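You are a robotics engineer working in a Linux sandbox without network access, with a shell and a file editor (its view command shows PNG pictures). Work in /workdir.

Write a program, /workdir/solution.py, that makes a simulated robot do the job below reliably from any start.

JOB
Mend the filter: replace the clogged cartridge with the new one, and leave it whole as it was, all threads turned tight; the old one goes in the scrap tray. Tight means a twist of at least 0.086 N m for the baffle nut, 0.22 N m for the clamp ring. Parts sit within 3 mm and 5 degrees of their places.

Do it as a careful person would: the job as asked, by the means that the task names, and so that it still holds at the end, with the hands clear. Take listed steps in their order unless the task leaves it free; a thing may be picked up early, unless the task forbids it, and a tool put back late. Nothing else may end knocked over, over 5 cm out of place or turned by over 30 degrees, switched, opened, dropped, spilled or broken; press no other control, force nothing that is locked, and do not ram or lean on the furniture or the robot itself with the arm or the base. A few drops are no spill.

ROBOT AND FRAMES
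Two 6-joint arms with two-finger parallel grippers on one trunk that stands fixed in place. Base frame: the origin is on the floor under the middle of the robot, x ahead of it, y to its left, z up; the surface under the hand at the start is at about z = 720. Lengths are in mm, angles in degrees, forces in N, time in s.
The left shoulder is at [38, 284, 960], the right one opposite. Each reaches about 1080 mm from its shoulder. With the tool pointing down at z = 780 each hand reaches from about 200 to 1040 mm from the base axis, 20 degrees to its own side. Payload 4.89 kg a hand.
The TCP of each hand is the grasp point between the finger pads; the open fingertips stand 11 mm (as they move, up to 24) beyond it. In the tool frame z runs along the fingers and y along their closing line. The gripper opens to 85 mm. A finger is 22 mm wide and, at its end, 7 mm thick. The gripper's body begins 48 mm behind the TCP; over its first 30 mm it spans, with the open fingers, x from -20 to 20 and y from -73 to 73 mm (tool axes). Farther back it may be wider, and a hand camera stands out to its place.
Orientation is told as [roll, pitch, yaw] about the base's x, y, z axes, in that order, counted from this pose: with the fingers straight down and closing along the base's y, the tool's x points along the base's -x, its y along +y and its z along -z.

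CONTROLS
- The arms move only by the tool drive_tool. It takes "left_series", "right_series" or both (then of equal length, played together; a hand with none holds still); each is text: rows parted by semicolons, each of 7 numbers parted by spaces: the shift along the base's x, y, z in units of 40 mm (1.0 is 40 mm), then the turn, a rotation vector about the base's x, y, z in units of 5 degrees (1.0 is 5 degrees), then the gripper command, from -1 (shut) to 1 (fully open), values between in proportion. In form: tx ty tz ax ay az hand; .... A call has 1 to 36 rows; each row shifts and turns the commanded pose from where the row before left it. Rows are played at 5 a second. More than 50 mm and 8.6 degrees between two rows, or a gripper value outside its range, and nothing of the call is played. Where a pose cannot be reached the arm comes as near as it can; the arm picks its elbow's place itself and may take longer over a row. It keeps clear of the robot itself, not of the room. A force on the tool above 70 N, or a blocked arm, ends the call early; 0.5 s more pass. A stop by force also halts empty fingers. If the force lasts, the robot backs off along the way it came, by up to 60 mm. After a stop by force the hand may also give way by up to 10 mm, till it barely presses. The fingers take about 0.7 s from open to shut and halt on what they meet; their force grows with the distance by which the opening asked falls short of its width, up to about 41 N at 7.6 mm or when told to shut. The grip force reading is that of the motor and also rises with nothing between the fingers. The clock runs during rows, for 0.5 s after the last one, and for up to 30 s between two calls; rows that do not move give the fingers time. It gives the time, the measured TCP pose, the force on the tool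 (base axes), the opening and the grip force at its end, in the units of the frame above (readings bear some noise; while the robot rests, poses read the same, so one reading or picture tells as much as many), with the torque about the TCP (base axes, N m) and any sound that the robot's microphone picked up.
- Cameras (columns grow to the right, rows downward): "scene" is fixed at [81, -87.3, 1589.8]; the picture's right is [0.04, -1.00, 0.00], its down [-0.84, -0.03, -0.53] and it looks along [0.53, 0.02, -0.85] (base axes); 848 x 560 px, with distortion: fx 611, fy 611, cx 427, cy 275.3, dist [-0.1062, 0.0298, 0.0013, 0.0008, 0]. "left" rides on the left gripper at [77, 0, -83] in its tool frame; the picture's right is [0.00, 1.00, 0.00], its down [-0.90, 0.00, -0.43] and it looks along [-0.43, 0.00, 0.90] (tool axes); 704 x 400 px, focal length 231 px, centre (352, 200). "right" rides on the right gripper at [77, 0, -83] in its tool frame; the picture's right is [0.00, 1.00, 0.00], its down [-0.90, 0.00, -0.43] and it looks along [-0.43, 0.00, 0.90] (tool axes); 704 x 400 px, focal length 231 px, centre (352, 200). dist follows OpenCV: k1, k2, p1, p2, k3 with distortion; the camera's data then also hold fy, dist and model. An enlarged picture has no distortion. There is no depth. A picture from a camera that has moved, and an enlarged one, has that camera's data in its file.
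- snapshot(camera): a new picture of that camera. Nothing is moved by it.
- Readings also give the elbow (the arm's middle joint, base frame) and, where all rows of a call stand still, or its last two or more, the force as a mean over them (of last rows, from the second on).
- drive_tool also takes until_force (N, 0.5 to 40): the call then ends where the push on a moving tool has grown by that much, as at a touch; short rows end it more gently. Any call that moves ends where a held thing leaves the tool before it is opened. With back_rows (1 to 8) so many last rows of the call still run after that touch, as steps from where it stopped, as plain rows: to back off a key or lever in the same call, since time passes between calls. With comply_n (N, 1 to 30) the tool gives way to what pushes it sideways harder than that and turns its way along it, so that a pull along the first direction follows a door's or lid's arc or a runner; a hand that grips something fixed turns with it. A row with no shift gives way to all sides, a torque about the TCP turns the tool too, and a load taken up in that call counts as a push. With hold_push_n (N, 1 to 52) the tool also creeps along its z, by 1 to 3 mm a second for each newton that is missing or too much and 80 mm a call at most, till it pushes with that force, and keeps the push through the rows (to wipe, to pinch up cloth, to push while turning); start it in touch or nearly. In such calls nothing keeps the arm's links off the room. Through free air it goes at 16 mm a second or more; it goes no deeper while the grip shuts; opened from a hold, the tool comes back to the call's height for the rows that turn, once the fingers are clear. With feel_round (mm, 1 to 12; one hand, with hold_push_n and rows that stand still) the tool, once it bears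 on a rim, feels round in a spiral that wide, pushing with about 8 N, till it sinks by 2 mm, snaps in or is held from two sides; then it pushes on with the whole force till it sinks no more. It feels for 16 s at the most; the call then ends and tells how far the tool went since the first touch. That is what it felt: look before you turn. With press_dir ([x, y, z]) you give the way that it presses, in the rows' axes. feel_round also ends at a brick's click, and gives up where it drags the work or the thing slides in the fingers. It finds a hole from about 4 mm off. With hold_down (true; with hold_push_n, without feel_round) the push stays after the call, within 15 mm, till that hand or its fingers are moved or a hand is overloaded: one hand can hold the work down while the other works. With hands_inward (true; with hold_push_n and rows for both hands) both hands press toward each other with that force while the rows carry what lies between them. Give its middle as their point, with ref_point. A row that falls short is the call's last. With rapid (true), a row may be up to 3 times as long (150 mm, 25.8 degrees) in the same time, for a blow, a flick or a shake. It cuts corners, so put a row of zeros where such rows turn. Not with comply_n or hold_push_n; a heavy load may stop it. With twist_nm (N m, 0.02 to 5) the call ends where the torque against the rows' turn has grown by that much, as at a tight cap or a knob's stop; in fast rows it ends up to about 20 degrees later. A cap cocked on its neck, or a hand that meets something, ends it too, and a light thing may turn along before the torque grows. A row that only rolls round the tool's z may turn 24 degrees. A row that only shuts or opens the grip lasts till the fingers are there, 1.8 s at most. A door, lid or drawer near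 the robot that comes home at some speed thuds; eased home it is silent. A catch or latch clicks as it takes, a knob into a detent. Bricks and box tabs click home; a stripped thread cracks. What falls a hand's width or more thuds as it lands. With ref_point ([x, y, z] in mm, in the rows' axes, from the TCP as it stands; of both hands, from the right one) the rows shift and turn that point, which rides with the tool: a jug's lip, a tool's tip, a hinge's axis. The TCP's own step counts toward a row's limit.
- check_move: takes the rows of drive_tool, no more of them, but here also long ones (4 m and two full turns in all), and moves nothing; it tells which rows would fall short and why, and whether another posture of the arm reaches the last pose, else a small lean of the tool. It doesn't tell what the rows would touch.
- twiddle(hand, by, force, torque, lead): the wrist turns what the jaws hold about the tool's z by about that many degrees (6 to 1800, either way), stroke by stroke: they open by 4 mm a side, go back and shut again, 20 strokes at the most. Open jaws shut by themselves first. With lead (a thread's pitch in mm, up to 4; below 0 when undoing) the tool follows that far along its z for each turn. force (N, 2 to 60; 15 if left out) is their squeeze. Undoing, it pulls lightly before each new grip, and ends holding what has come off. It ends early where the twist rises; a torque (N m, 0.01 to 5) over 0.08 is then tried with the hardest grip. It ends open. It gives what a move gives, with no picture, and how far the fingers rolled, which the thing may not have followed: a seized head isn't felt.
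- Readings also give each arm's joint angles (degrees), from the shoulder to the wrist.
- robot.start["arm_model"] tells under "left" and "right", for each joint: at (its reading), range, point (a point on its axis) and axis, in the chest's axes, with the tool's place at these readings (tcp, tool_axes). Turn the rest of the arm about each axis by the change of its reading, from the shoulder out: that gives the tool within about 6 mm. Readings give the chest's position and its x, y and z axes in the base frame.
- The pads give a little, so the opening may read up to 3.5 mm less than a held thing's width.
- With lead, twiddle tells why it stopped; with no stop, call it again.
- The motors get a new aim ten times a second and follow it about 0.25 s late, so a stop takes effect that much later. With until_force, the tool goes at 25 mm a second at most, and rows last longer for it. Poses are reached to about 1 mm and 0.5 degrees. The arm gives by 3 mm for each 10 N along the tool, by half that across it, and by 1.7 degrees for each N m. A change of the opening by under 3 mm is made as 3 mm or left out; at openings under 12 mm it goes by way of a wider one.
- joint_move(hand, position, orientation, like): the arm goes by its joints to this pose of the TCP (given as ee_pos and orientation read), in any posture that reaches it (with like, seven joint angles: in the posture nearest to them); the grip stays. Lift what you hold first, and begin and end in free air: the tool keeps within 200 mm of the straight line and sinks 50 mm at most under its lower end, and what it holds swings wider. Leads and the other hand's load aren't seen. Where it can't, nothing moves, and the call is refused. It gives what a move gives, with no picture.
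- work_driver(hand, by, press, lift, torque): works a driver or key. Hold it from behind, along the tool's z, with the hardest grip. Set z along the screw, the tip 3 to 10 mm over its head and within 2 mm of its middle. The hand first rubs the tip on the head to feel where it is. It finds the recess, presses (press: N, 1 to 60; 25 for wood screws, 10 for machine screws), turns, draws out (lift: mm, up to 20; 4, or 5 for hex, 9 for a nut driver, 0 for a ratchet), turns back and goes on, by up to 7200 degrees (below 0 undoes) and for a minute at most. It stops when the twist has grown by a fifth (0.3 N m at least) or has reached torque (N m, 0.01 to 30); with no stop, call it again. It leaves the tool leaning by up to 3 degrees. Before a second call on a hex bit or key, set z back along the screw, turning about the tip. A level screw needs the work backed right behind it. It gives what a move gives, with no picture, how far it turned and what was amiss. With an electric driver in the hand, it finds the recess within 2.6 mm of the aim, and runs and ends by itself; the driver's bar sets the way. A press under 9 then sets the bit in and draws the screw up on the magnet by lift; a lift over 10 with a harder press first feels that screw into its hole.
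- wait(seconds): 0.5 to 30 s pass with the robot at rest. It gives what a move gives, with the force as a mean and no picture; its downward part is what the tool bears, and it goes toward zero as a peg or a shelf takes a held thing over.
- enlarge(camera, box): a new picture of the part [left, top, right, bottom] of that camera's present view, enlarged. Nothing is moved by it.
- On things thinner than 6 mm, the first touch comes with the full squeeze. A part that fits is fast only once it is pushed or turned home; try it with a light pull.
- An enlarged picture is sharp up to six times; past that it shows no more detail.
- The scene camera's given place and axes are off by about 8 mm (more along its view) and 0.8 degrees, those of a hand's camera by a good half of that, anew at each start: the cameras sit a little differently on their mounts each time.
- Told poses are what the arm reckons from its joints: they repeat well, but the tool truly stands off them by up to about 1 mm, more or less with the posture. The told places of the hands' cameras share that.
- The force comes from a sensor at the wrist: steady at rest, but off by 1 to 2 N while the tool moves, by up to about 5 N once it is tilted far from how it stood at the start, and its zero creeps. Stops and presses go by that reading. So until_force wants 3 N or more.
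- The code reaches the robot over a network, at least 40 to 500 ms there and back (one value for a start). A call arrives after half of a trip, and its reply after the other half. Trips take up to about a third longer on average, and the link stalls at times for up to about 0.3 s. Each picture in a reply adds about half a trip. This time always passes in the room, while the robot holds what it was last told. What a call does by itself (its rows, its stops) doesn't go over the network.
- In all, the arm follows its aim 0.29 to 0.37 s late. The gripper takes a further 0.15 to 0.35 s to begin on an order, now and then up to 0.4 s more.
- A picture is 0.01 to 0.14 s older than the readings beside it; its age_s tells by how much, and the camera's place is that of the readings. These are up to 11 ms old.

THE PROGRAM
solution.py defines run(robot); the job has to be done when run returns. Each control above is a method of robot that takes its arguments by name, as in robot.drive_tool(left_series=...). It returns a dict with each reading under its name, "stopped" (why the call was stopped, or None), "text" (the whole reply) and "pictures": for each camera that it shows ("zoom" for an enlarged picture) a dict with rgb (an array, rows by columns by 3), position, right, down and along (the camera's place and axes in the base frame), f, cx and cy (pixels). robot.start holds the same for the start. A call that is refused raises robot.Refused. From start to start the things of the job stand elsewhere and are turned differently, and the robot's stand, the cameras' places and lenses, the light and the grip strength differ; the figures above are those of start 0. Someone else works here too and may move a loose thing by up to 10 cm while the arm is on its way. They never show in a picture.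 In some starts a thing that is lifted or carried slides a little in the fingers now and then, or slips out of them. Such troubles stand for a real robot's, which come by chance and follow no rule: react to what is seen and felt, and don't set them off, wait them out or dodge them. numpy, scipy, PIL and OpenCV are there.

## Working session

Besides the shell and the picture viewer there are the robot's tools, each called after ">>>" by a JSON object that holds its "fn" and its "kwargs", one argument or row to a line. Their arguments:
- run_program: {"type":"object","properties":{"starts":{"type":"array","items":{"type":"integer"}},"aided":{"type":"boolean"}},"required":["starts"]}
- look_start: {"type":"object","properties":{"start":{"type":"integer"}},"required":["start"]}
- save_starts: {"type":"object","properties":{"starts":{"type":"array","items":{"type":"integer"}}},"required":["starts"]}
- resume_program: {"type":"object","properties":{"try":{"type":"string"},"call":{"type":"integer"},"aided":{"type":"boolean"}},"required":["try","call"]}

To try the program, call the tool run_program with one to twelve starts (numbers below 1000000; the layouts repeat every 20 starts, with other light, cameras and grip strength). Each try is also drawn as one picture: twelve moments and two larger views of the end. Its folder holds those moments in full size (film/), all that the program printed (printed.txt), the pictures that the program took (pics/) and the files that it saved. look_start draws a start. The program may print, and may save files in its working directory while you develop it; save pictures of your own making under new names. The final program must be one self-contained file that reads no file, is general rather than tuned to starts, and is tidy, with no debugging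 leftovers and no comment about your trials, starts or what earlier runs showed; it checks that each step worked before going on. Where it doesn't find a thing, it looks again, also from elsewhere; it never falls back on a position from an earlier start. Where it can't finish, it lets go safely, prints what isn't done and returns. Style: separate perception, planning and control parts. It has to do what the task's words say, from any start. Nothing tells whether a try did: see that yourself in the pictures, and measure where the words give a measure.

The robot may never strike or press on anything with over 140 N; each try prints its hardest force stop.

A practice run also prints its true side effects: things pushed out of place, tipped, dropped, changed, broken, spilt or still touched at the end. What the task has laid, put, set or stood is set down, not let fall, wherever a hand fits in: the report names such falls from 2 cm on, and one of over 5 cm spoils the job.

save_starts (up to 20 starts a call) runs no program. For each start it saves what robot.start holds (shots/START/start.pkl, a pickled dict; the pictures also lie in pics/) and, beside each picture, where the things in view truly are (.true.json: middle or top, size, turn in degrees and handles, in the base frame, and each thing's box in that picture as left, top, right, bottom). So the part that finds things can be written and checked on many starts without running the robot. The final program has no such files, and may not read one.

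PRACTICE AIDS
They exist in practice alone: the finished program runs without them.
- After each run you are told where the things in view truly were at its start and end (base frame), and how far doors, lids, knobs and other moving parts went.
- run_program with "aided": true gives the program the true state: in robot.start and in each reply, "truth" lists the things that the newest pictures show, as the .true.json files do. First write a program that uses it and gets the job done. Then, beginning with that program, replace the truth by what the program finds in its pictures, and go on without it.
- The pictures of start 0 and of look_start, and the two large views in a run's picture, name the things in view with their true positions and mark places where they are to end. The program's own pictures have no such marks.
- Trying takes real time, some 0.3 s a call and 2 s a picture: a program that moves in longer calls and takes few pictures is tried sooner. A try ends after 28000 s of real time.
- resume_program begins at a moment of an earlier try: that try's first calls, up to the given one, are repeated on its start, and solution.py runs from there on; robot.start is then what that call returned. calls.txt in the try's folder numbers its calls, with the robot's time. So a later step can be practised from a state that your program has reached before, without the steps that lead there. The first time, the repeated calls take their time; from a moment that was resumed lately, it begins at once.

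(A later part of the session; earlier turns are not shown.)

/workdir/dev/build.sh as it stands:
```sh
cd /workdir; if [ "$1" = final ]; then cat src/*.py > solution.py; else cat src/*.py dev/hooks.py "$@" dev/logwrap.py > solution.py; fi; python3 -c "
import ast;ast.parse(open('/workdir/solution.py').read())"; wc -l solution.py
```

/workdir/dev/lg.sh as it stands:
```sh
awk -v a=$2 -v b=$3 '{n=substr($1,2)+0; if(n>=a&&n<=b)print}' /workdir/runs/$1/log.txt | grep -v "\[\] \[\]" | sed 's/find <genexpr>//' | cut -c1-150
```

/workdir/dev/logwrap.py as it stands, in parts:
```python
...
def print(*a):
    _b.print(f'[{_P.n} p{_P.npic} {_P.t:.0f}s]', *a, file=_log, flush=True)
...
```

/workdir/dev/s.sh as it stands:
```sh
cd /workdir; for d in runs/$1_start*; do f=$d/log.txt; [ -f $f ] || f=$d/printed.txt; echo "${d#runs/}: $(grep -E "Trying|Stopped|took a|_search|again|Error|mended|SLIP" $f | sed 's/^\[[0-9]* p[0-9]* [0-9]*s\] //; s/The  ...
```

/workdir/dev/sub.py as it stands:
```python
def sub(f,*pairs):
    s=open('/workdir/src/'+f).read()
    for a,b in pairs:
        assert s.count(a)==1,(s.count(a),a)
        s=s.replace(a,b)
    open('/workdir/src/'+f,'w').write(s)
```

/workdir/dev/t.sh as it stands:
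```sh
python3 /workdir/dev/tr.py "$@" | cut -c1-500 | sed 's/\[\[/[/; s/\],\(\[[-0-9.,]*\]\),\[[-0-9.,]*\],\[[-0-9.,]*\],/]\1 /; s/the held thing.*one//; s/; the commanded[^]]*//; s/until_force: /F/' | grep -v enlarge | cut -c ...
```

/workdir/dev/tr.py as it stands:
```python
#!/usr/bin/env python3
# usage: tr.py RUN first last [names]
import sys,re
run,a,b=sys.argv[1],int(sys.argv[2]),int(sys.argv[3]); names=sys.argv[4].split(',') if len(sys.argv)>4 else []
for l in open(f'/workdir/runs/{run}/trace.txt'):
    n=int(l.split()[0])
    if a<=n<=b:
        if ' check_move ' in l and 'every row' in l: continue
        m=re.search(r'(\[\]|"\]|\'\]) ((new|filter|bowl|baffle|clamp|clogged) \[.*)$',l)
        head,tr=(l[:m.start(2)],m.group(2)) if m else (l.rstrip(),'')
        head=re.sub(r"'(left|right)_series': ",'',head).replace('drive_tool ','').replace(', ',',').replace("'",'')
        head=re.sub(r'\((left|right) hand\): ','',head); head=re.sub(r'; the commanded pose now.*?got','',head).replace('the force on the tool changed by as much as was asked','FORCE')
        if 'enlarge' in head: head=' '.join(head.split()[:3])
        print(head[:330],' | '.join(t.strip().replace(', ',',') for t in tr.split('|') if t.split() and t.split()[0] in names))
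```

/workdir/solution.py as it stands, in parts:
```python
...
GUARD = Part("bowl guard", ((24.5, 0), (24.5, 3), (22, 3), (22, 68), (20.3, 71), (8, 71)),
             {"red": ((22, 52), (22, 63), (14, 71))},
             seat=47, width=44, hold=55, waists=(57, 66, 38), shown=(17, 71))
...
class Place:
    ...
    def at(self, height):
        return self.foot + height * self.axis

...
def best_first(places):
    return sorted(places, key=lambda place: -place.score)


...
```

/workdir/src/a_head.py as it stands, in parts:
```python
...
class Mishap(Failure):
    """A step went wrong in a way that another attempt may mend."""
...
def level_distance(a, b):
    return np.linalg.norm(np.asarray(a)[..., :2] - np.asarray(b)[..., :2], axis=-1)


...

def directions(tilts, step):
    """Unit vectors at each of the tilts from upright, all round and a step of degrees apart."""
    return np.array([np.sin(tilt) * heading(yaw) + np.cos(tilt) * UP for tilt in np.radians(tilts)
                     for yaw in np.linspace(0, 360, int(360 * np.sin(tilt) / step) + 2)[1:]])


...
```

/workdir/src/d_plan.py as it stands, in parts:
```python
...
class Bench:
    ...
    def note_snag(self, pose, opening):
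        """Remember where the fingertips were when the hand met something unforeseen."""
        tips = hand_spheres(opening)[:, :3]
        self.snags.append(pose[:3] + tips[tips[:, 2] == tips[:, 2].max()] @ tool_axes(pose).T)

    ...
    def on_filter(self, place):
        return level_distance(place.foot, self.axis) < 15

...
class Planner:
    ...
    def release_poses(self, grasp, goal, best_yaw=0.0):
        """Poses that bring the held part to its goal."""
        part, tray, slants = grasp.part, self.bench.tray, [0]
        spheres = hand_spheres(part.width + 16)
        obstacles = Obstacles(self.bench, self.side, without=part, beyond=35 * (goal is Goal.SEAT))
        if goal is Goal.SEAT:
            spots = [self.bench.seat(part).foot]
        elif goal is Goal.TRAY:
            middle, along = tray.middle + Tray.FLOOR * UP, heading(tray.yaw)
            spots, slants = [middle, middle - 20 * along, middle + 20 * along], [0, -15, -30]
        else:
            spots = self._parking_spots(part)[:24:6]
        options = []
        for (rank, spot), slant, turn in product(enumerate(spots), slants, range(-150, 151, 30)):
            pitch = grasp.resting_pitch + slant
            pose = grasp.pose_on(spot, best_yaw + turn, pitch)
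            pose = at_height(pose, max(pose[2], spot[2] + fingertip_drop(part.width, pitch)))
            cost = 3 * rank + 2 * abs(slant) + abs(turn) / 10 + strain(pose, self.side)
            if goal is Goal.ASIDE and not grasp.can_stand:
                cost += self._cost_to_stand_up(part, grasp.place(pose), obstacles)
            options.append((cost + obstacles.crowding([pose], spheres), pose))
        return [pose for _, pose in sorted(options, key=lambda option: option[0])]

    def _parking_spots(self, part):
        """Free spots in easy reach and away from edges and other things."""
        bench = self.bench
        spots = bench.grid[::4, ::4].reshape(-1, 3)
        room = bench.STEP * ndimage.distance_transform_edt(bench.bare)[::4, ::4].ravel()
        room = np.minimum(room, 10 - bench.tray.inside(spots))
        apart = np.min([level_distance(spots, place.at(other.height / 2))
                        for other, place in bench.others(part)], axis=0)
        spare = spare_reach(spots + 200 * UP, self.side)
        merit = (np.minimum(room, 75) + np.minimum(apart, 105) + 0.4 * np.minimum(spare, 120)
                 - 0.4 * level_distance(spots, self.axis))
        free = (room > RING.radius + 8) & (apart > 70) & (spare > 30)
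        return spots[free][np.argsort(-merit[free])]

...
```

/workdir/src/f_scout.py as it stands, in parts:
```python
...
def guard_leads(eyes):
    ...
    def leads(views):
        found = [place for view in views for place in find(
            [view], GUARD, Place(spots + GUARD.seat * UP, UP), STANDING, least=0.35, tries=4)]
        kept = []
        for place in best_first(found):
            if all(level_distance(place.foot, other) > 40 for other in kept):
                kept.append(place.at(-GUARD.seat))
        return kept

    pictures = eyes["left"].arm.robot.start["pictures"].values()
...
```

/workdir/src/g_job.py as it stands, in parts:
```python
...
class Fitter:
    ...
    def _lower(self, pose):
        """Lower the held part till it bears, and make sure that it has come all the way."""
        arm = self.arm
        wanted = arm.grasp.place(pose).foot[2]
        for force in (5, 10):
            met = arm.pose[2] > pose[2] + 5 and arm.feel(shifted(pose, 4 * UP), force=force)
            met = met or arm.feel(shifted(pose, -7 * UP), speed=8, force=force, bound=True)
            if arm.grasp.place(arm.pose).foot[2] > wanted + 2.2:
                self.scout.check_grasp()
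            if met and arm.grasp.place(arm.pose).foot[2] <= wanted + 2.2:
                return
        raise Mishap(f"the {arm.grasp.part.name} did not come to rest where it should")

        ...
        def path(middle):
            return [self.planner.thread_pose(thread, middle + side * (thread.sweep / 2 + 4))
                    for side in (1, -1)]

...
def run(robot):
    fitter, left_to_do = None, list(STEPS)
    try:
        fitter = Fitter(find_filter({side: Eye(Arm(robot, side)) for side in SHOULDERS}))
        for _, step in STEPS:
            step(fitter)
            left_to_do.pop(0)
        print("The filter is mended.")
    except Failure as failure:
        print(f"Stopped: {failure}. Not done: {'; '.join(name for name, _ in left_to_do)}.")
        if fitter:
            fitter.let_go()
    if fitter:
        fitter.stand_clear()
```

```bash
cd /workdir && n=$(grep "did not come to rest" runs/032_start133/log.txt | sed 's/\[\([0-9]*\).*/\1/'); sh dev/t.sh 032_start133 $((n-22)) $((n+8)) filter,bowl,clamp; sh dev/lg.sh 032_start133 $((n-22)) $((n+2)) | cut -c1-150; echo; n=$(grep "ring took a twist of 0.43" runs/032_start136/log.txt | sed 's/\[\([0-9]*\).*/\1/'); python3 dev/tr.py 032_start136 $((n-10)) $n clamp | cut -c1-200
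```

```text
396 774.5 {5} [586.3,-88.0,887.6][-0.1,0.6,0.4] 52.4,0.0] []  filter [584,-88,804] y-143 t0 | bowl [454,-48,755] y-135 t0 | clamp [454,-47,728] y-131 t0
398 776.3 {3} [584.0,-88.2,912.4][-0.1,0.5,-0.1] 85.2,0.1] []  filter [584,-88,804] y-143 t0 | bowl [454,-48,755] y-135 t0 | clamp [454,-47,728] y-131 t0
401 779.6 {7} [453.1,-48.4,855.6][0.3,0.0,-0.1] 85.2,0.1] []  filter [584,-88,804] y-143 t0 | bowl [454,-48,755] y-135 t0 | clamp [454,-47,728] y-131 t0
404 782.8 {3} [454.4,-48.3,828.7][0.0,-0.1,-0.1] 60.4,0.1] []  filter [584,-88,804] y-143 t0 | bowl [454,-48,755] y-135 t0 | clamp [454,-47,728] y-131 t0
406 786.6 {11,F5.0} [454.6,-48.0,775.0][0.0,-0.2,-0.1] 60.4,0.0] []  filter [584,-88,804] y-143 t0 | bowl [454,-48,755] y-135 t0 | clamp [454,-47,728] y-131 t0
408 789.7 {1} [454.4,-48.1,774.9][0.0,-0.2,-0.1] 44.0,34.4] []  filter [584,-88,804] y-143 t0 | bowl [454,-48,756] y-135 t0 | clamp [454,-48,728] y-131 t0
409 791.0 {2,F12} [454.5,-47.6,784.6][0.0,-0.2,-0.1] 44.0,34.3] []  filter [584,-88,804] y-143 t0 | bowl [454,-48,765] y-135 t0 | clamp [454,-47,729] y-131 t0
411 794.9 {13} [584.0,-89.1,924.4][0.0,-0.2,-0.1] 44.0,34.3] []  filter [584,-88,804] y-143 t0 | bowl [583,-89,905] y-135 t0 | clamp [583,-89,868] y-131 t0
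414 797.3 {3} [584.3,-88.3,924.4][-0.3,-0.6,0.4] 44.0,34.6] []  filter [584,-88,804] y-143 t0 | bowl [584,-88,905] y-134 t1 | clamp [584,-88,868] y-131 t1
415 800.3 {20,F5} [584.7,-88.0,880.6][-0.3,-0.6,0.4] 44.0,34.5] ["stopped in row 11 FORCE"]  filter [584,-88,805] y-143 t0 | bowl [585,-88,861] y-134 t1 | clamp [584,-88,825] y-131 t1
417 802.6 {11,F10} [585.0,-88.2,880.0][0.0,-0.4,0.2] 44.0,34.0] ["stopped in row 3 FORCE"]  filter [582,-88,805] y-139 t1 | bowl [584,-88,861] y-134 t5 | clamp [581,-88,824] y-131 t5
419 804.8 {3} [585.0,-88.0,880.3][0.0,-0.4,0.2] 44.0,34.9] []  filter [582,-88,805] y-139 t1 | bowl [584,-88,861] y-134 t5 | clamp [581,-88,825] y-131 t5
421 808.5 {12} [492.3,-8.6,835.0][0.4,-5.8,0.1] 44.0,34.4] []  filter [583,-88,804] y-139 t0 | bowl [493,-8,816] y-134 t0 | clamp [493,-8,779] y-131 t0
422 812.2 {23,F5.0} [491.7,-8.5,774.5][0.3,-5.7,0.1] 44.0,34.2] ["stopped in row 14 FORCE"]  filter [583,-88,804] y-139 t0 | bowl [493,-9,756] y-134 t0 | clamp [493,-8,728] y-131 t0
423 813.7 {1} [491.6,-8.5,774.5][0.3,-5.7,0.1] 58.0,0.0] []  filter [583,-88,804] y-139 t0 | bowl [493,-8,755] y-134 t0 | clamp [493,-8,728] y-131 t0
424 815.6 {5} [486.1,-8.7,828.8][0.3,-5.7,0.1] 58.0,0.0] []  filter [583,-88,804] y-139 t0 | bowl [493,-8,755] y-134 t0 | clamp [493,-8,728] y-131 t0
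425 817.2 {1} [486.2,-8.8,828.8][0.3,-5.7,0.1] 84.8,0.0] []  filter [583,-88,804] y-139 t0 | bowl [493,-8,755] y-134 t0 | clamp [493,-8,728] y-131 t0
[399 p49 776s]    find glance bowl [([584.0, -88.6, 804.3], 0.1, 0.69, 0.88)] [0.69]
[399 p49 776s] > bring  bowl guard SEAT
[402 p50 780s]    find glance bowl guard [([454.3, -47.8, 755.3], 0.2, 0.9, 0.99)] []
[402 p50 780s] > _pick  bowl guard 
[405 p51 783s]    find glance bowl guard [([454.1, -47.9, 755.3], 0.2, 0.89, 0.99)] []
[407 p52 787s]    find glance bowl guard [([454.2, -48.2, 755.2], 0.2, 0.75, 0.99)] []
[409 p52 791s] > _put  SEAT
[412 p53 795s]    find fits bowl guard [([583.5, -89.3, 905.0], 0.4, 0.75, 1.0)] [0.75, 0.74]
[412 p53 795s]    check_grasp  -> [ 0.9  -0.27 54.88] -0.6029308697501788
[416 p54 800s]    find fits bowl guard [([584.5, -88.5, 861.2], 1.4, 0.77, 1.0)] [0.76, 0.76]
[416 p54 800s]    check_grasp  -> [ 1.57 -0.54 54.92] -1.8406333859174429
[418 p55 803s]    find fits bowl guard [([584.6, -88.2, 861.1], 5.3, 0.8, 1.0)] [0.8, 0.8]
[418 p55 803s]    check_grasp  -> [ 4.04 -0.29 54.22] -5.684669805108746
[418 p55 803s] Trying again: the bowl guard did not come to rest where it should
[418 p55 803s] > let_go 

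549 936.2 {1,until_force: 3.5} [[622.5,-3.7,780.1],[0.2,-45.1,60.0],[-3.3,1.9,-2.1],[0.15,-0.54,-0.35],58.5,25.4] ["stopped in row 1 FORCE"]  clamp [625,0,766] y146 t0
550 943.2 {24,twist_nm: 0.525} [[622.3,4.0,779.6],[0.4,-45.0,-59.7],[-4.6,0.6,-0.2],[0.07,-0.49,0.31],58.5,25.5] [stopped in row 24 the torque grew by the amount asked; the commanded pose is now the m
551 944.7 {1} [[622.2,3.9,779.6],[0.3,-44.9,-59.1],[-5.5,-0.8,-0.5],[0.06,-0.59,0.57],72.5,0.0] []  clamp [625,0,766] y26 t0
552 947.1 {8,rapid: True} [[620.7,-1.6,780.9],[-0.1,-44.9,25.5],[-5.1,1.5,-2.6],[0.0,-0.76,-0.34],72.5,0.0] []  clamp [625,0,766] y26 t0
553 948.0 {1} [[620.8,-1.7,779.9],[-0.1,-44.9,25.5],[-4.8,1.2,-2.1],[0.01,-0.69,-0.29],72.5,0.1] []  clamp [625,0,766] y26 t0
554 950.1 {1} [[620.7,-1.8,780.0],[-0.1,-44.9,25.5],[-5.5,1.9,-1.6],[-0.15,-0.69,-0.18],58.5,25.5] []  clamp [625,0,766] y26 t0
555 951.0 {1} [[620.6,-1.6,780.0],[-0.1,-44.9,22.9],[-5.5,0.1,-1.9],[-0.07,-0.9,-0.09],58.5,25.7] []  clamp [625,0,766] y23 t0
556 952.0 {1} [[620.5,-1.4,780.0],[-0.1,-44.9,20.2],[-4.2,-1.5,-1.8],[-0.01,-0.78,0.06],58.5,25.8] []  clamp [625,0,766] y21 t0
557 952.9 {1} [[620.4,-1.1,780.0],[-0.1,-44.9,17.3],[-5.9,-1.8,-2.1],[0.17,-0.73,0.21],58.5,25.7] []  clamp [625,0,766] y18 t0
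558 953.9 {1} [[620.6,-0.9,779.9],[-0.2,-45.0,14.4],[-4.7,-1.8,-3.0],[0.11,-0.96,0.33],58.5,25.7] []  clamp [625,0,766] y15 t0
559 955.2 {1} [[620.5,-0.8,780.0],[-0.2,-45.0,13.3],[-5.7,0.5,-2.5],[0.04,-0.83,-0.15],72.8,0.1] []  clamp [625,0,766] y15 t0
```

```bash
cd /workdir && cat > dev/t_when.py <<'E'
import re,glob,json,numpy as np,os
for d in sorted(glob.glob('/workdir/runs/0*')):
    r=os.path.basename(d)
    if r[:3] not in ('023','024','028','029','030','032','033','034','035') or not os.path.exists(d+'/trace.txt'): continue
    last={}; log=[(int(l[1:].split()[0]),l.split('] ',1)[1].strip()) for l in open(d+'/log.txt') if l.startswith('[') and '] ' in l]; prev_op=85; seen=set()
    for l in open(d+'/trace.txt'):
        n=int(l.split()[0]); m=re.search(r'\[\[(.*?)\], \[.*?\], \[.*?\], \[.*?\], ([\d.]+), ([\d.]+)\]',l)
        if not m: continue
        tcp=np.array(json.loads('['+m[1]+']')); gf=float(m[3])
        for nm,c in re.findall(r'(new|filter|bowl|baffle|clogged) (\[[-\d, ]+\]) y',l):
            c=np.array(json.loads(c))
            if nm in last and np.linalg.norm(c-last[nm])>6 and gf<2 and prev_gf<2 and c[2]==last[nm][2] and nm not in seen:
                seen.add(nm); ph=[t for k,t in log if k<n and t.startswith('> ')][-1]; br=[t for k,t in log if k<n and t.startswith('> bring')][-1:]
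                print(r,n,nm,last[nm],c,'tcp',tcp.round(),'op',m[2],ph,br)
            last[nm]=c
        prev_gf=gf
E
python3 dev/t_when.py | cut -c1-190
```

```text
023_start23 257 new [ 689 -159  736] [ 712 -117  736] tcp [ 690. -159.  790.] op 40.0 > _pick  new cartridge ['> bring  new cartridge SEAT']
024_start42 322 new [ 795 -133  732] [ 853 -133  732] tcp [794. -97. 773.] op 38.3 > _pick  new cartridge ['> bring  new cartridge SEAT']
024_start56 329 new [537  61 732] [512 116 732] tcp [554.  92. 774.] op 37.6 > _pick  new cartridge ['> bring  new cartridge SEAT']
028_start102 254 new [818 -86 736] [ 884 -102  736] tcp [818. -84. 790.] op 40.0 > _pick  new cartridge ['> bring  new cartridge SEAT']
028_start105 279 baffle [595 132 728] [654 189 728] tcp [594. 131. 787.] op 37.2 > let_go ['> bring  baffle nut SEAT']
029_start103 273 baffle [ 583 -168  728] [ 553 -212  728] tcp [ 583. -168.  788.] op 38.0 > _pick  baffle nut ['> bring  baffle nut SEAT']
032_start121 294 baffle [ 583 -239  728] [ 600 -292  728] tcp [ 582. -238.  787.] op 37.5 > _pick  baffle nut ['> bring  baffle nut SEAT']
032_start130 380 filter [ 526 -110  760] [ 516 -109  760] tcp [ 525. -110.  867.] op 36.1 > bring  bowl SEAT ['> bring  bowl SEAT']
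032_start137 281 filter [ 725 -168  760] [ 770 -120  760] tcp [ 644. -239.  802.] op 85.3 > bring  baffle nut SEAT ['> bring  baffle nut SEAT']
```

```bash
cd /workdir && python3 - <<'E'
exec(open('dev/sub.py').read())
sub('a_head.py',('''def directions(tilts, step):''','''def thinned(points, spacing):
    """The points in their order, less those that lie within the spacing of an earlier one."""
    kept = []
    for point in points:
        if all(level_distance(point, other) > spacing for other in kept):
            kept.append(point)
    return kept


def directions(tilts, step):'''))
sub('f_scout.py',('''        kept = []
        for place in best_first(found):
            if all(level_distance(place.foot, other) > 40 for other in kept):
                kept.append(place.at(-GUARD.seat))
        return kept
''','''        return thinned([place.at(-GUARD.seat) for place in best_first(found)], 40)
'''))
sub('d_plan.py',('self._parking_spots(part)[:24:6]','self._parking_spots(part)[:4]'),
('return spots[free][np.argsort(-merit[free])]','return thinned(spots[free][np.argsort(-merit[free])], 45)'),
('cost = 3 * rank + 2 * abs(slant)','cost = 5 * rank + 2 * abs(slant)'))
sub('g_job.py',('''        raise Mishap(f"the {arm.grasp.part.name} did not come to rest where it should")''','''        if not self.bench.on_filter(arm.grasp.place(pose)):
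            self.bench.note_snag(arm.pose, arm.opening)
        raise Mishap(f"the {arm.grasp.part.name} did not come to rest where it should")'''),
('    except Failure as failure:','    except (Failure, robot.Refused) as failure:'))
E
sh dev/build.sh final; awk 'length>100{print FILENAME": "FNR}' solution.py; grep -n "truth\|open(" solution.py
```

```text
1772 solution.py
```

>>> {"fn": "run_program", "kwargs": {
  "starts": [138,139,140,141,142,143,144,145,146,147,148,149]
}}

```text
start 138: the program ran to its end; ended at 1064 s after 588 calls; force stops 0; side effects: none; picture: runs/033_start138/film.png
truly, at the start (base frame, mm): new cartridge middle [719.0, -99.0, 736.0], turned 85.0 degrees; filter bowl middle [625.0, 0.0, 804.0], turned -90.0 degrees; bowl guard middle [625.0, 0.0, 802.0], turned -90.0 degrees; clamp ring middle [625.0, 0.0, 766.0], turned -90.0 degrees; clogged cartridge middle [625.0, 0.0, 787.0], turned -90.0 degrees; scrap tray top [655.0, 145.0, 724.0], turned -90.0 degrees; dimmer knob middle [605.0, 252.0, 728.0], turned -90.0 degrees; panel switch middle [513.0, 315.0, 733.0], turned -95.0 degrees; opal cover middle [582.0, 375.0, 727.0], turned -87.0 degrees; dimmer module middle [695.0, 248.0, 740.0], turned -84.0 degrees; opal cover middle [640.0, 375.0, 727.0], turned -92.0 degrees; driver box middle [515.0, 410.0, 735.0], turned -86.0 degrees; light bar middle [698.0, 375.0, 731.0], turned -92.0 degrees; scrap tray middle [655.0, 145.0, 732.0], turned -90.0 degrees; light bar middle [750.0, 375.0, 731.0], turned -88.0 degrees; air filter leaflet middle [914.0, 178.0, 853.0], turned -90.0 degrees
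truly, at the end (base frame, mm): new cartridge middle [625.0, 0.0, 787.0], turned 39.0 degrees; filter bowl middle [625.0, 0.0, 804.0], turned -90.0 degrees; bowl guard middle [625.0, 0.0, 802.0], turned -90.0 degrees; clamp ring middle [625.0, 0.0, 766.0], turned 7.0 degrees; clogged cartridge middle [656.0, 144.0, 740.0], turned -90.0 degrees; scrap tray top [655.0, 145.0, 724.0], turned -90.0 degrees; scrap tray middle [655.0, 145.0, 732.0], turned -90.0 degrees; dimmer knob middle [605.0, 252.0, 728.0], turned -90.0 degrees; dimmer module middle [695.0, 248.0, 740.0], turned -84.0 degrees; panel switch middle [513.0, 315.0, 733.0], turned -95.0 degrees
Trying again: stopped in row 6 (right hand): the held thing left the tool; the commanded pose is now the measured one
The baffle nut took a twist of 0.16 N m.
The clamp ring took a twist of 0.67 N m.
The filter is mended.

start 139: the program ran to its end; ended at 923 s after 518 calls; force stops 0; side effects: none; picture: runs/033_start139/film.png
truly, at the start (base frame, mm): new cartridge middle [688.0, -70.0, 736.0], turned -175.0 degrees; filter bowl middle [625.0, 50.0, 804.0], turned -90.0 degrees; bowl guard middle [625.0, 50.0, 802.0], turned -90.0 degrees; clamp ring middle [625.0, 50.0, 766.0], turned -90.0 degrees; clogged cartridge middle [625.0, 50.0, 787.0], turned -90.0 degrees; scrap tray top [655.0, 195.0, 724.0], turned -90.0 degrees; dimmer module middle [695.0, 298.0, 740.0], turned -84.0 degrees; dimmer knob middle [605.0, 302.0, 728.0], turned -90.0 degrees; opal cover middle [640.0, 425.0, 727.0], turned -92.0 degrees; light bar middle [698.0, 425.0, 731.0], turned -92.0 degrees; scrap tray middle [655.0, 195.0, 732.0], turned -90.0 degrees; opal cover middle [582.0, 425.0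, 727.0], turned -87.0 degrees; panel switch middle [513.0, 365.0, 733.0], turned -95.0 degrees; light bar middle [750.0, 425.0, 731.0], turned -88.0 degrees; driver box middle [515.0, 460.0, 735.0], turned -86.0 degrees; air filter leaflet middle [930.0, 180.0, 853.0], turned -94.0 degrees
truly, at the end (base frame, mm): new cartridge middle [625.0, 50.0, 787.0], turned -174.0 degrees; filter bowl middle [626.0, 50.0, 804.0], turned -90.0 degrees; bowl guard middle [625.0, 50.0, 802.0], turned -89.0 degrees; clamp ring middle [625.0, 50.0, 766.0], turned 7.0 degrees; clogged cartridge middle [653.0, 193.0, 740.0], turned -90.0 degrees; scrap tray top [655.0, 195.0, 724.0], turned -90.0 degrees; scrap tray middle [655.0, 195.0, 732.0], turned -90.0 degrees; dimmer knob middle [605.0, 302.0, 728.0], turned -90.0 degrees; dimmer module middle [695.0, 298.0, 740.0], turned -84.0 degrees; panel switch middle [513.0, 365.0, 733.0], turned -95.0 degrees
The baffle nut took a twist of 0.15 N m.
The clamp ring took a twist of 0.64 N m.
The filter is mended.

start 140: the program ran to its end; ended at 947 s after 501 calls; force stops 0; side effects: none; picture: runs/033_start140/film.png
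truly, at the start (base frame, mm): new cartridge middle [434.0, -23.0, 736.0], turned -64.0 degrees; filter bowl middle [583.0, -89.0, 804.0], turned -135.0 degrees; bowl guard middle [583.0, -89.0, 802.0], turned -135.0 degrees; clamp ring middle [583.0, -89.0, 766.0], turned -135.0 degrees; clogged cartridge middle [583.0, -89.0, 787.0], turned -135.0 degrees; scrap tray top [707.0, -7.0, 724.0], turned -135.0 degrees; panel switch middle [727.0, 213.0, 733.0], turned -140.0 degrees; driver box middle [796.0, 279.0, 735.0], turned -131.0 degrees; air filter leaflet middle [868.0, -243.0, 853.0], turned -122.0 degrees
truly, at the end (base frame, mm): new cartridge middle [583.0, -88.0, 787.0], turned -64.0 degrees; filter bowl middle [584.0, -88.0, 804.0], turned -136.0 degrees; bowl guard middle [584.0, -89.0, 802.0], turned -136.0 degrees; clamp ring middle [583.0, -89.0, 766.0], turned -37.0 degrees; clogged cartridge middle [707.0, -8.0, 740.0], turned -135.0 degrees; scrap tray top [707.0, -7.0, 724.0], turned -135.0 degrees; scrap tray middle [707.0, -7.0, 732.0], turned -135.0 degrees; dimmer knob middle [747.0, 104.0, 728.0], turned -135.0 degrees; dimmer module middle [808.0, 37.0, 740.0], turned -129.0 degrees; air filter leaflet middle [868.0, -243.0, 853.0], turned -122.0 degrees
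The baffle nut took a twist of 0.20 N m.
The clamp ring took a twist of 0.68 N m.
The filter is mended.

start 141: the program ran to its end; ended at 973 s after 533 calls; force stops 0; side effects: none; picture: runs/033_start141/film.png
truly, at the start (base frame, mm): new cartridge middle [468.0, 34.0, 736.0], turned 109.0 degrees; filter bowl middle [583.0, -88.0, 804.0], turned -135.0 degrees; bowl guard middle [583.0, -88.0, 802.0], turned -135.0 degrees; baffle nut middle [583.0, -88.0, 812.0], turned -135.0 degrees; clamp ring middle [583.0, -88.0, 766.0], turned -135.0 degrees; clogged cartridge middle [583.0, -88.0, 787.0], turned -135.0 degrees; scrap tray top [707.0, -7.0, 724.0], turned -135.0 degrees; panel switch middle [727.0, 214.0, 733.0], turned -140.0 degrees; driver box middle [795.0, 279.0, 735.0], turned -131.0 degrees; opal cover middle [818.0, 207.0, 727.0], turned -132.0 degrees; dimmer knob middle [747.0, 104.0, 728.0], turned -135.0 degrees; opal cover middle [859.0, 166.0, 727.0], turned -137.0 degrees; light bar middle [900.0, 125.0, 731.0], turned -137.0 degrees; dimmer module middle [808.0, 37.0, 740.0], turned -129.0 degrees
truly, at the end (base frame, mm): new cartridge middle [583.0, -88.0, 787.0], turned 108.0 degrees; filter bowl middle [584.0, -88.0, 804.0], turned -136.0 degrees; bowl guard middle [584.0, -88.0, 802.0], turned -136.0 degrees; baffle nut middle [583.0, -88.0, 812.0], turned 23.0 degrees; clamp ring middle [583.0, -88.0, 766.0], turned 86.0 degrees; clogged cartridge middle [707.0, -7.0, 740.0], turned -136.0 degrees; scrap tray top [707.0, -7.0, 724.0], turned -135.0 degrees; scrap tray middle [707.0, -7.0, 732.0], turned -135.0 degrees; dimmer knob middle [747.0, 104.0, 728.0], turned -135.0 degrees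; dimmer module middle [808.0, 37.0, 740.0], turned -129.0 degrees
The baffle nut took a twist of 0.17 N m.
The clamp ring took a twist of 0.50 N m.
The filter is mended.

start 142: the program ran to its end; ended at 1021 s after 503 calls; force stops 0; side effects: none; picture: runs/033_start142/film.png
truly, at the start (base frame, mm): new cartridge middle [818.0, -86.0, 736.0], turned 50.0 degrees; filter bowl middle [725.0, 0.0, 804.0], turned -90.0 degrees; bowl guard middle [725.0, 0.0, 802.0], turned -90.0 degrees; clamp ring middle [725.0, 0.0, 766.0], turned -90.0 degrees; clogged cartridge middle [725.0, 0.0, 787.0], turned -90.0 degrees; scrap tray top [755.0, 145.0, 724.0], turned -90.0 degrees; panel switch middle [613.0, 315.0, 733.0], turned -95.0 degrees; dimmer knob middle [705.0, 252.0, 728.0], turned -90.0 degrees; driver box middle [615.0, 410.0, 735.0], turned -86.0 degrees; opal cover middle [682.0, 375.0, 727.0], turned -87.0 degrees; scrap tray middle [755.0, 145.0, 732.0], turned -90.0 degrees; opal cover middle [740.0, 375.0, 727.0], turned -92.0 degrees; dimmer module middle [795.0, 248.0, 740.0], turned -84.0 degrees
truly, at the end (base frame, mm): new cartridge middle [725.0, 0.0, 787.0], turned 50.0 degrees; filter bowl middle [726.0, 0.0, 804.0], turned -91.0 degrees; bowl guard middle [725.0, 0.0, 802.0], turned -90.0 degrees; clamp ring middle [725.0, 0.0, 766.0], turned -106.0 degrees; clogged cartridge middle [735.0, 144.0, 740.0], turned -90.0 degrees; scrap tray top [755.0, 145.0, 724.0], turned -90.0 degrees; scrap tray middle [755.0, 145.0, 732.0], turned -90.0 degrees; dimmer knob middle [705.0, 252.0, 728.0], turned -90.0 degrees; dimmer module middle [795.0, 248.0, 740.0], turned -84.0 degrees; panel switch middle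 [613.0, 315.0, 733.0], turned -95.0 degrees
The baffle nut took a twist of 0.18 N m.
The clamp ring took a twist of 0.51 N m.
The filter is mended.

start 143: the program ran to its end; ended at 1135 s after 523 calls; force stops 0; side effects: none; picture: runs/033_start143/film.png
truly, at the start (base frame, mm): new cartridge middle [689.0, -159.0, 736.0], turned -70.0 degrees; filter bowl middle [583.0, -18.0, 804.0], turned -135.0 degrees; bowl guard middle [583.0, -18.0, 802.0], turned -135.0 degrees; clamp ring middle [583.0, -18.0, 766.0], turned -135.0 degrees; clogged cartridge middle [583.0, -18.0, 787.0], turned -135.0 degrees; scrap tray top [707.0, 63.0, 724.0], turned -135.0 degrees; air filter leaflet middle [870.0, -184.0, 853.0], turned -131.0 degrees; panel switch middle [727.0, 284.0, 733.0], turned -140.0 degrees; dimmer knob middle [747.0, 174.0, 728.0], turned -135.0 degrees; scrap tray middle [707.0, 63.0, 732.0], turned -135.0 degrees
truly, at the end (base frame, mm): new cartridge middle [583.0, -17.0, 787.0], turned -71.0 degrees; filter bowl middle [584.0, -17.0, 804.0], turned -136.0 degrees; bowl guard middle [584.0, -18.0, 802.0], turned -135.0 degrees; clamp ring middle [583.0, -18.0, 766.0], turned -37.0 degrees; clogged cartridge middle [707.0, 64.0, 740.0], turned -135.0 degrees; scrap tray top [707.0, 64.0, 724.0], turned -135.0 degrees; scrap tray middle [707.0, 64.0, 732.0], turned -135.0 degrees; dimmer knob middle [747.0, 174.0, 728.0], turned -135.0 degrees; dimmer module middle [808.0, 108.0, 740.0], turned -129.0 degrees
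The baffle nut took a twist of 0.19 N m.
The clamp ring took a twist of 0.56 N m.
The filter is mended.

start 144: the program ran to its end; ended at 1072 s after 531 calls; force stops 0; side effects: none; picture: runs/033_start144/film.png
truly, at the start (base frame, mm): new cartridge middle [624.0, -96.0, 736.0], turned 156.0 degrees; filter bowl middle [583.0, -18.0, 804.0], turned -135.0 degrees; bowl guard middle [583.0, -18.0, 802.0], turned -135.0 degrees; clamp ring middle [583.0, -18.0, 766.0], turned -135.0 degrees; clogged cartridge middle [583.0, -18.0, 787.0], turned -135.0 degrees; scrap tray top [707.0, 63.0, 724.0], turned -135.0 degrees; panel switch middle [727.0, 284.0, 733.0], turned -140.0 degrees; dimmer knob middle [747.0, 174.0, 728.0], turned -135.0 degrees; driver box middle [796.0, 350.0, 735.0], turned -131.0 degrees; opal cover middle [818.0, 278.0, 727.0], turned -132.0 degrees; scrap tray middle [707.0, 63.0, 732.0], turned -135.0 degrees; air filter leaflet middle [818.0, -176.0, 853.0], turned -123.0 degrees; dimmer module middle [808.0, 108.0, 740.0], turned -129.0 degrees; opal cover middle [859.0, 237.0, 727.0], turned -137.0 degrees; light bar middle [900.0, 196.0, 731.0], turned -137.0 degrees
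truly, at the end (base frame, mm): new cartridge middle [584.0, -18.0, 787.0], turned 157.0 degrees; filter bowl middle [584.0, -18.0, 804.0], turned -136.0 degrees; bowl guard middle [584.0, -18.0, 802.0], turned -135.0 degrees; clamp ring middle [583.0, -18.0, 766.0], turned -35.0 degrees; clogged cartridge middle [706.0, 64.0, 740.0], turned -135.0 degrees; scrap tray top [707.0, 63.0, 724.0], turned -135.0 degrees; scrap tray middle [707.0, 63.0, 732.0], turned -135.0 degrees; air filter leaflet middle [818.0, -176.0, 853.0], turned -123.0 degrees; dimmer knob middle [747.0, 174.0, 728.0], turned -135.0 degrees; dimmer module middle [808.0, 108.0, 740.0], turned -129.0 degrees
Trying again: the baffle nut is no longer where it was
The baffle nut took a twist of 0.23 N m.
The clamp ring took a twist of 0.52 N m.
The filter is mended.

start 145: the program ran to its end; ended at 963 s after 558 calls; force stops 0; side effects: none; picture: runs/033_start145/film.png
truly, at the start (base frame, mm): new cartridge middle [643.0, -69.0, 736.0], turned -68.0 degrees; filter bowl middle [583.0, -18.0, 804.0], turned -135.0 degrees; bowl guard middle [583.0, -18.0, 802.0], turned -135.0 degrees; baffle nut middle [583.0, -18.0, 812.0], turned -135.0 degrees; clamp ring middle [583.0, -18.0, 766.0], turned -135.0 degrees; clogged cartridge middle [583.0, -18.0, 787.0], turned -135.0 degrees; scrap tray top [707.0, 63.0, 724.0], turned -135.0 degrees; panel switch middle [727.0, 284.0, 733.0], turned -140.0 degrees
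truly, at the end (base frame, mm): new cartridge middle [584.0, -18.0, 787.0], turned -69.0 degrees; filter bowl middle [584.0, -18.0, 804.0], turned -135.0 degrees; bowl guard middle [584.0, -18.0, 802.0], turned -135.0 degrees; baffle nut middle [583.0, -18.0, 812.0], turned 29.0 degrees; clamp ring middle [583.0, -18.0, 766.0], turned -155.0 degrees; clogged cartridge middle [707.0, 63.0, 740.0], turned -135.0 degrees; scrap tray top [707.0, 63.0, 724.0], turned -135.0 degrees; scrap tray middle [707.0, 63.0, 732.0], turned -135.0 degrees; dimmer knob middle [747.0, 174.0, 728.0], turned -135.0 degrees; dimmer module middle [808.0, 108.0, 740.0], turned -129.0 degrees
Trying again: the new cartridge is no longer where it was
The baffle nut took a twist of 0.18 N m.
The clamp ring took a twist of 0.17 N m.
The clamp ring took a twist of 0.70 N m.
The filter is mended.

start 146: the program ran to its end; ended at 994 s after 501 calls; force stops 0; side effects: none; picture: runs/033_start146/film.png
truly, at the start (base frame, mm): new cartridge middle [682.0, -102.0, 736.0], turned -112.0 degrees; filter bowl middle [625.0, 0.0, 804.0], turned -90.0 degrees; bowl guard middle [625.0, 0.0, 802.0], turned -90.0 degrees; clamp ring middle [625.0, 0.0, 766.0], turned -90.0 degrees; clogged cartridge middle [625.0, 0.0, 787.0], turned -90.0 degrees; scrap tray top [655.0, 145.0, 724.0], turned -90.0 degrees; panel switch middle [513.0, 315.0, 733.0], turned -95.0 degrees; dimmer knob middle [605.0, 252.0, 728.0], turned -90.0 degrees; scrap tray middle [655.0, 145.0, 732.0], turned -90.0 degrees; opal cover middle [582.0, 375.0, 727.0], turned -87.0 degrees; dimmer module middle [695.0, 248.0, 740.0], turned -84.0 degrees; driver box middle [515.0, 410.0, 735.0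], turned -86.0 degrees; opal cover middle [640.0, 375.0, 727.0], turned -92.0 degrees
truly, at the end (base frame, mm): new cartridge middle [625.0, 0.0, 787.0], turned -111.0 degrees; filter bowl middle [625.0, 0.0, 804.0], turned -91.0 degrees; bowl guard middle [625.0, 0.0, 802.0], turned -89.0 degrees; clamp ring middle [625.0, 0.0, 766.0], turned -108.0 degrees; clogged cartridge middle [655.0, 144.0, 740.0], turned -90.0 degrees; scrap tray top [655.0, 145.0, 724.0], turned -90.0 degrees; scrap tray middle [655.0, 145.0, 732.0], turned -90.0 degrees; air filter leaflet middle [851.0, 69.0, 853.0], turned -91.0 degrees; dimmer knob middle [605.0, 252.0, 728.0], turned -90.0 degrees; dimmer module middle [695.0, 248.0, 740.0], turned -84.0 degrees; panel switch middle [513.0, 315.0, 733.0], turned -95.0 degrees
The baffle nut took a twist of 0.18 N m.
The clamp ring took a twist of 0.69 N m.
The filter is mended.

start 147: the program ran to its end; ended at 983 s after 537 calls; force stops 0; side effects: none; picture: runs/033_start147/film.png
truly, at the start (base frame, mm): new cartridge middle [576.0, 10.0, 736.0], turned 21.0 degrees; filter bowl middle [583.0, -89.0, 804.0], turned -135.0 degrees; bowl guard middle [583.0, -89.0, 802.0], turned -135.0 degrees; clamp ring middle [583.0, -89.0, 766.0], turned -135.0 degrees; clogged cartridge middle [583.0, -89.0, 787.0], turned -135.0 degrees; scrap tray top [707.0, -7.0, 724.0], turned -135.0 degrees; panel switch middle [727.0, 213.0, 733.0], turned -140.0 degrees; dimmer knob middle [747.0, 104.0, 728.0], turned -135.0 degrees; scrap tray middle [707.0, -7.0, 732.0], turned -135.0 degrees; driver box middle [796.0, 279.0, 735.0], turned -131.0 degrees; opal cover middle [818.0, 207.0, 727.0],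 turned -132.0 degrees; dimmer module middle [808.0, 37.0, 740.0], turned -129.0 degrees
truly, at the end (base frame, mm): new cartridge middle [583.0, -89.0, 787.0], turned 18.0 degrees; filter bowl middle [584.0, -88.0, 804.0], turned -135.0 degrees; bowl guard middle [584.0, -88.0, 802.0], turned -135.0 degrees; clamp ring middle [583.0, -89.0, 766.0], turned -39.0 degrees; clogged cartridge middle [706.0, -8.0, 740.0], turned -135.0 degrees; scrap tray top [707.0, -7.0, 724.0], turned -135.0 degrees; scrap tray middle [707.0, -7.0, 732.0], turned -135.0 degrees; dimmer knob middle [747.0, 104.0, 728.0], turned -135.0 degrees; dimmer module middle [808.0, 37.0, 740.0], turned -129.0 degrees; air filter leaflet middle [873.0, -207.0, 853.0], turned -131.0 degrees
The baffle nut took a twist of 0.15 N m.
The clamp ring took a twist of 0.03 N m.
The clamp ring took a twist of 0.78 N m.
The filter is mended.

start 148: the program ran to its end; ended at 991 s after 549 calls; force stops 0; side effects: none; picture: runs/033_start148/film.png
truly, at the start (base frame, mm): new cartridge middle [596.0, -112.0, 736.0], turned 165.0 degrees; filter bowl middle [583.0, -18.0, 804.0], turned -135.0 degrees; bowl guard middle [583.0, -18.0, 802.0], turned -135.0 degrees; baffle nut middle [583.0, -18.0, 812.0], turned -135.0 degrees; clamp ring middle [583.0, -18.0, 766.0], turned -135.0 degrees; clogged cartridge middle [583.0, -18.0, 787.0], turned -135.0 degrees; scrap tray top [707.0, 63.0, 724.0], turned -135.0 degrees; panel switch middle [727.0, 284.0, 733.0], turned -140.0 degrees; dimmer knob middle [747.0, 174.0, 728.0], turned -135.0 degrees; driver box middle [796.0, 350.0, 735.0], turned -131.0 degrees; scrap tray middle [707.0, 63.0, 732.0], turned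 -135.0 degrees; opal cover middle [818.0, 278.0, 727.0], turned -132.0 degrees; dimmer module middle [808.0, 108.0, 740.0], turned -129.0 degrees; opal cover middle [859.0, 237.0, 727.0], turned -137.0 degrees; air filter leaflet middle [928.0, -136.0, 853.0], turned -140.0 degrees; light bar middle [900.0, 196.0, 731.0], turned -137.0 degrees
truly, at the end (base frame, mm): new cartridge middle [584.0, -18.0, 787.0], turned 159.0 degrees; filter bowl middle [584.0, -18.0, 804.0], turned -134.0 degrees; bowl guard middle [584.0, -18.0, 802.0], turned -135.0 degrees; baffle nut middle [583.0, -18.0, 812.0], turned 25.0 degrees; clamp ring middle [583.0, -18.0, 766.0], turned -155.0 degrees; clogged cartridge middle [707.0, 63.0, 740.0], turned -135.0 degrees; scrap tray top [707.0, 63.0, 724.0], turned -135.0 degrees; scrap tray middle [707.0, 63.0, 732.0], turned -135.0 degrees; dimmer knob middle [747.0, 174.0, 728.0], turned -135.0 degrees; dimmer module middle [808.0, 108.0, 740.0], turned -129.0 degrees
Trying again: the new cartridge is no longer where it was
The baffle nut took a twist of 0.16 N m.
The clamp ring took a twist of 0.82 N m.
The filter is mended.

start 149: the program ran to its end; ended at 1086 s after 510 calls; force stops 0; side effects: none; picture: runs/033_start149/film.png
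truly, at the start (base frame, mm): new cartridge middle [681.0, -26.0, 736.0], turned 16.0 degrees; filter bowl middle [583.0, -18.0, 804.0], turned -135.0 degrees; bowl guard middle [583.0, -18.0, 802.0], turned -135.0 degrees; clamp ring middle [583.0, -18.0, 766.0], turned -135.0 degrees; clogged cartridge middle [583.0, -18.0, 787.0], turned -135.0 degrees; scrap tray top [707.0, 63.0, 724.0], turned -135.0 degrees; air filter leaflet middle [788.0, -118.0, 853.0], turned -137.0 degrees; panel switch middle [727.0, 284.0, 733.0], turned -140.0 degrees; driver box middle [796.0, 350.0, 735.0], turned -131.0 degrees; dimmer knob middle [747.0, 174.0, 728.0], turned -135.0 degrees; opal cover middle [818.0, 278.0, 727.0], turned -132.0 degrees
truly, at the end (base frame, mm): new cartridge middle [584.0, -18.0, 787.0], turned 16.0 degrees; filter bowl middle [583.0, -18.0, 804.0], turned -136.0 degrees; bowl guard middle [583.0, -18.0, 802.0], turned -135.0 degrees; clamp ring middle [583.0, -18.0, 766.0], turned -36.0 degrees; clogged cartridge middle [707.0, 63.0, 740.0], turned -135.0 degrees; scrap tray top [707.0, 63.0, 724.0], turned -135.0 degrees; air filter leaflet middle [788.0, -118.0, 853.0], turned -137.0 degrees; scrap tray middle [707.0, 63.0, 732.0], turned -135.0 degrees; dimmer knob middle [747.0, 174.0, 728.0], turned -135.0 degrees; dimmer module middle [808.0, 108.0, 740.0], turned -129.0 degrees
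The baffle nut took a twist of 0.21 N m.
The clamp ring took a twist of 0.64 N m.
The filter is mended.
```

```bash
cd /workdir && ls runs | tail -15 && wc -l solution.py && ls runs/033_start138 && sh dev/s.sh 033 && grep -n "truth\|open(\|imwrite\|imread\|pickle" solution.py
```

```text
032_start135
032_start136
032_start137
033_start138
033_start139
033_start140
033_start141
033_start142
033_start143
033_start144
033_start145
033_start146
033_start147
033_start148
033_start149
1772 solution.py
calls.txt
film
film.png
pics
printed.txt
solution.py
033_start138: the held thing left the tool|nut 0.16|ring 0.67|OK|
033_start139: nut 0.15|ring 0.64|OK|
033_start140: nut 0.20|ring 0.68|OK|
033_start141: nut 0.17|ring 0.50|OK|
033_start142: nut 0.18|ring 0.51|OK|
033_start143: nut 0.19|ring 0.56|OK|
033_start144: the baffle nut is no longer where it was|nut 0.23|ring 0.52|OK|
033_start145: the new cartridge is no longer where it was|nut 0.18|ring 0.17|ring 0.70|OK|
033_start146: nut 0.18|ring 0.69|OK|
033_start147: nut 0.15|ring 0.03|ring 0.78|OK|
033_start148: the new cartridge is no longer where it was|nut 0.16|ring 0.82|OK|
033_start149: nut 0.21|ring 0.64|OK|
```

```bash
cd /workdir && cat runs/033_start138/printed.txt | head -80
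```

```text
Trying again: stopped in row 6 (right hand): the held thing left the tool; the commanded pose is now the measured one
The baffle nut took a twist of 0.16 N m.
The clamp ring took a twist of 0.67 N m.
The filter is mended.
```

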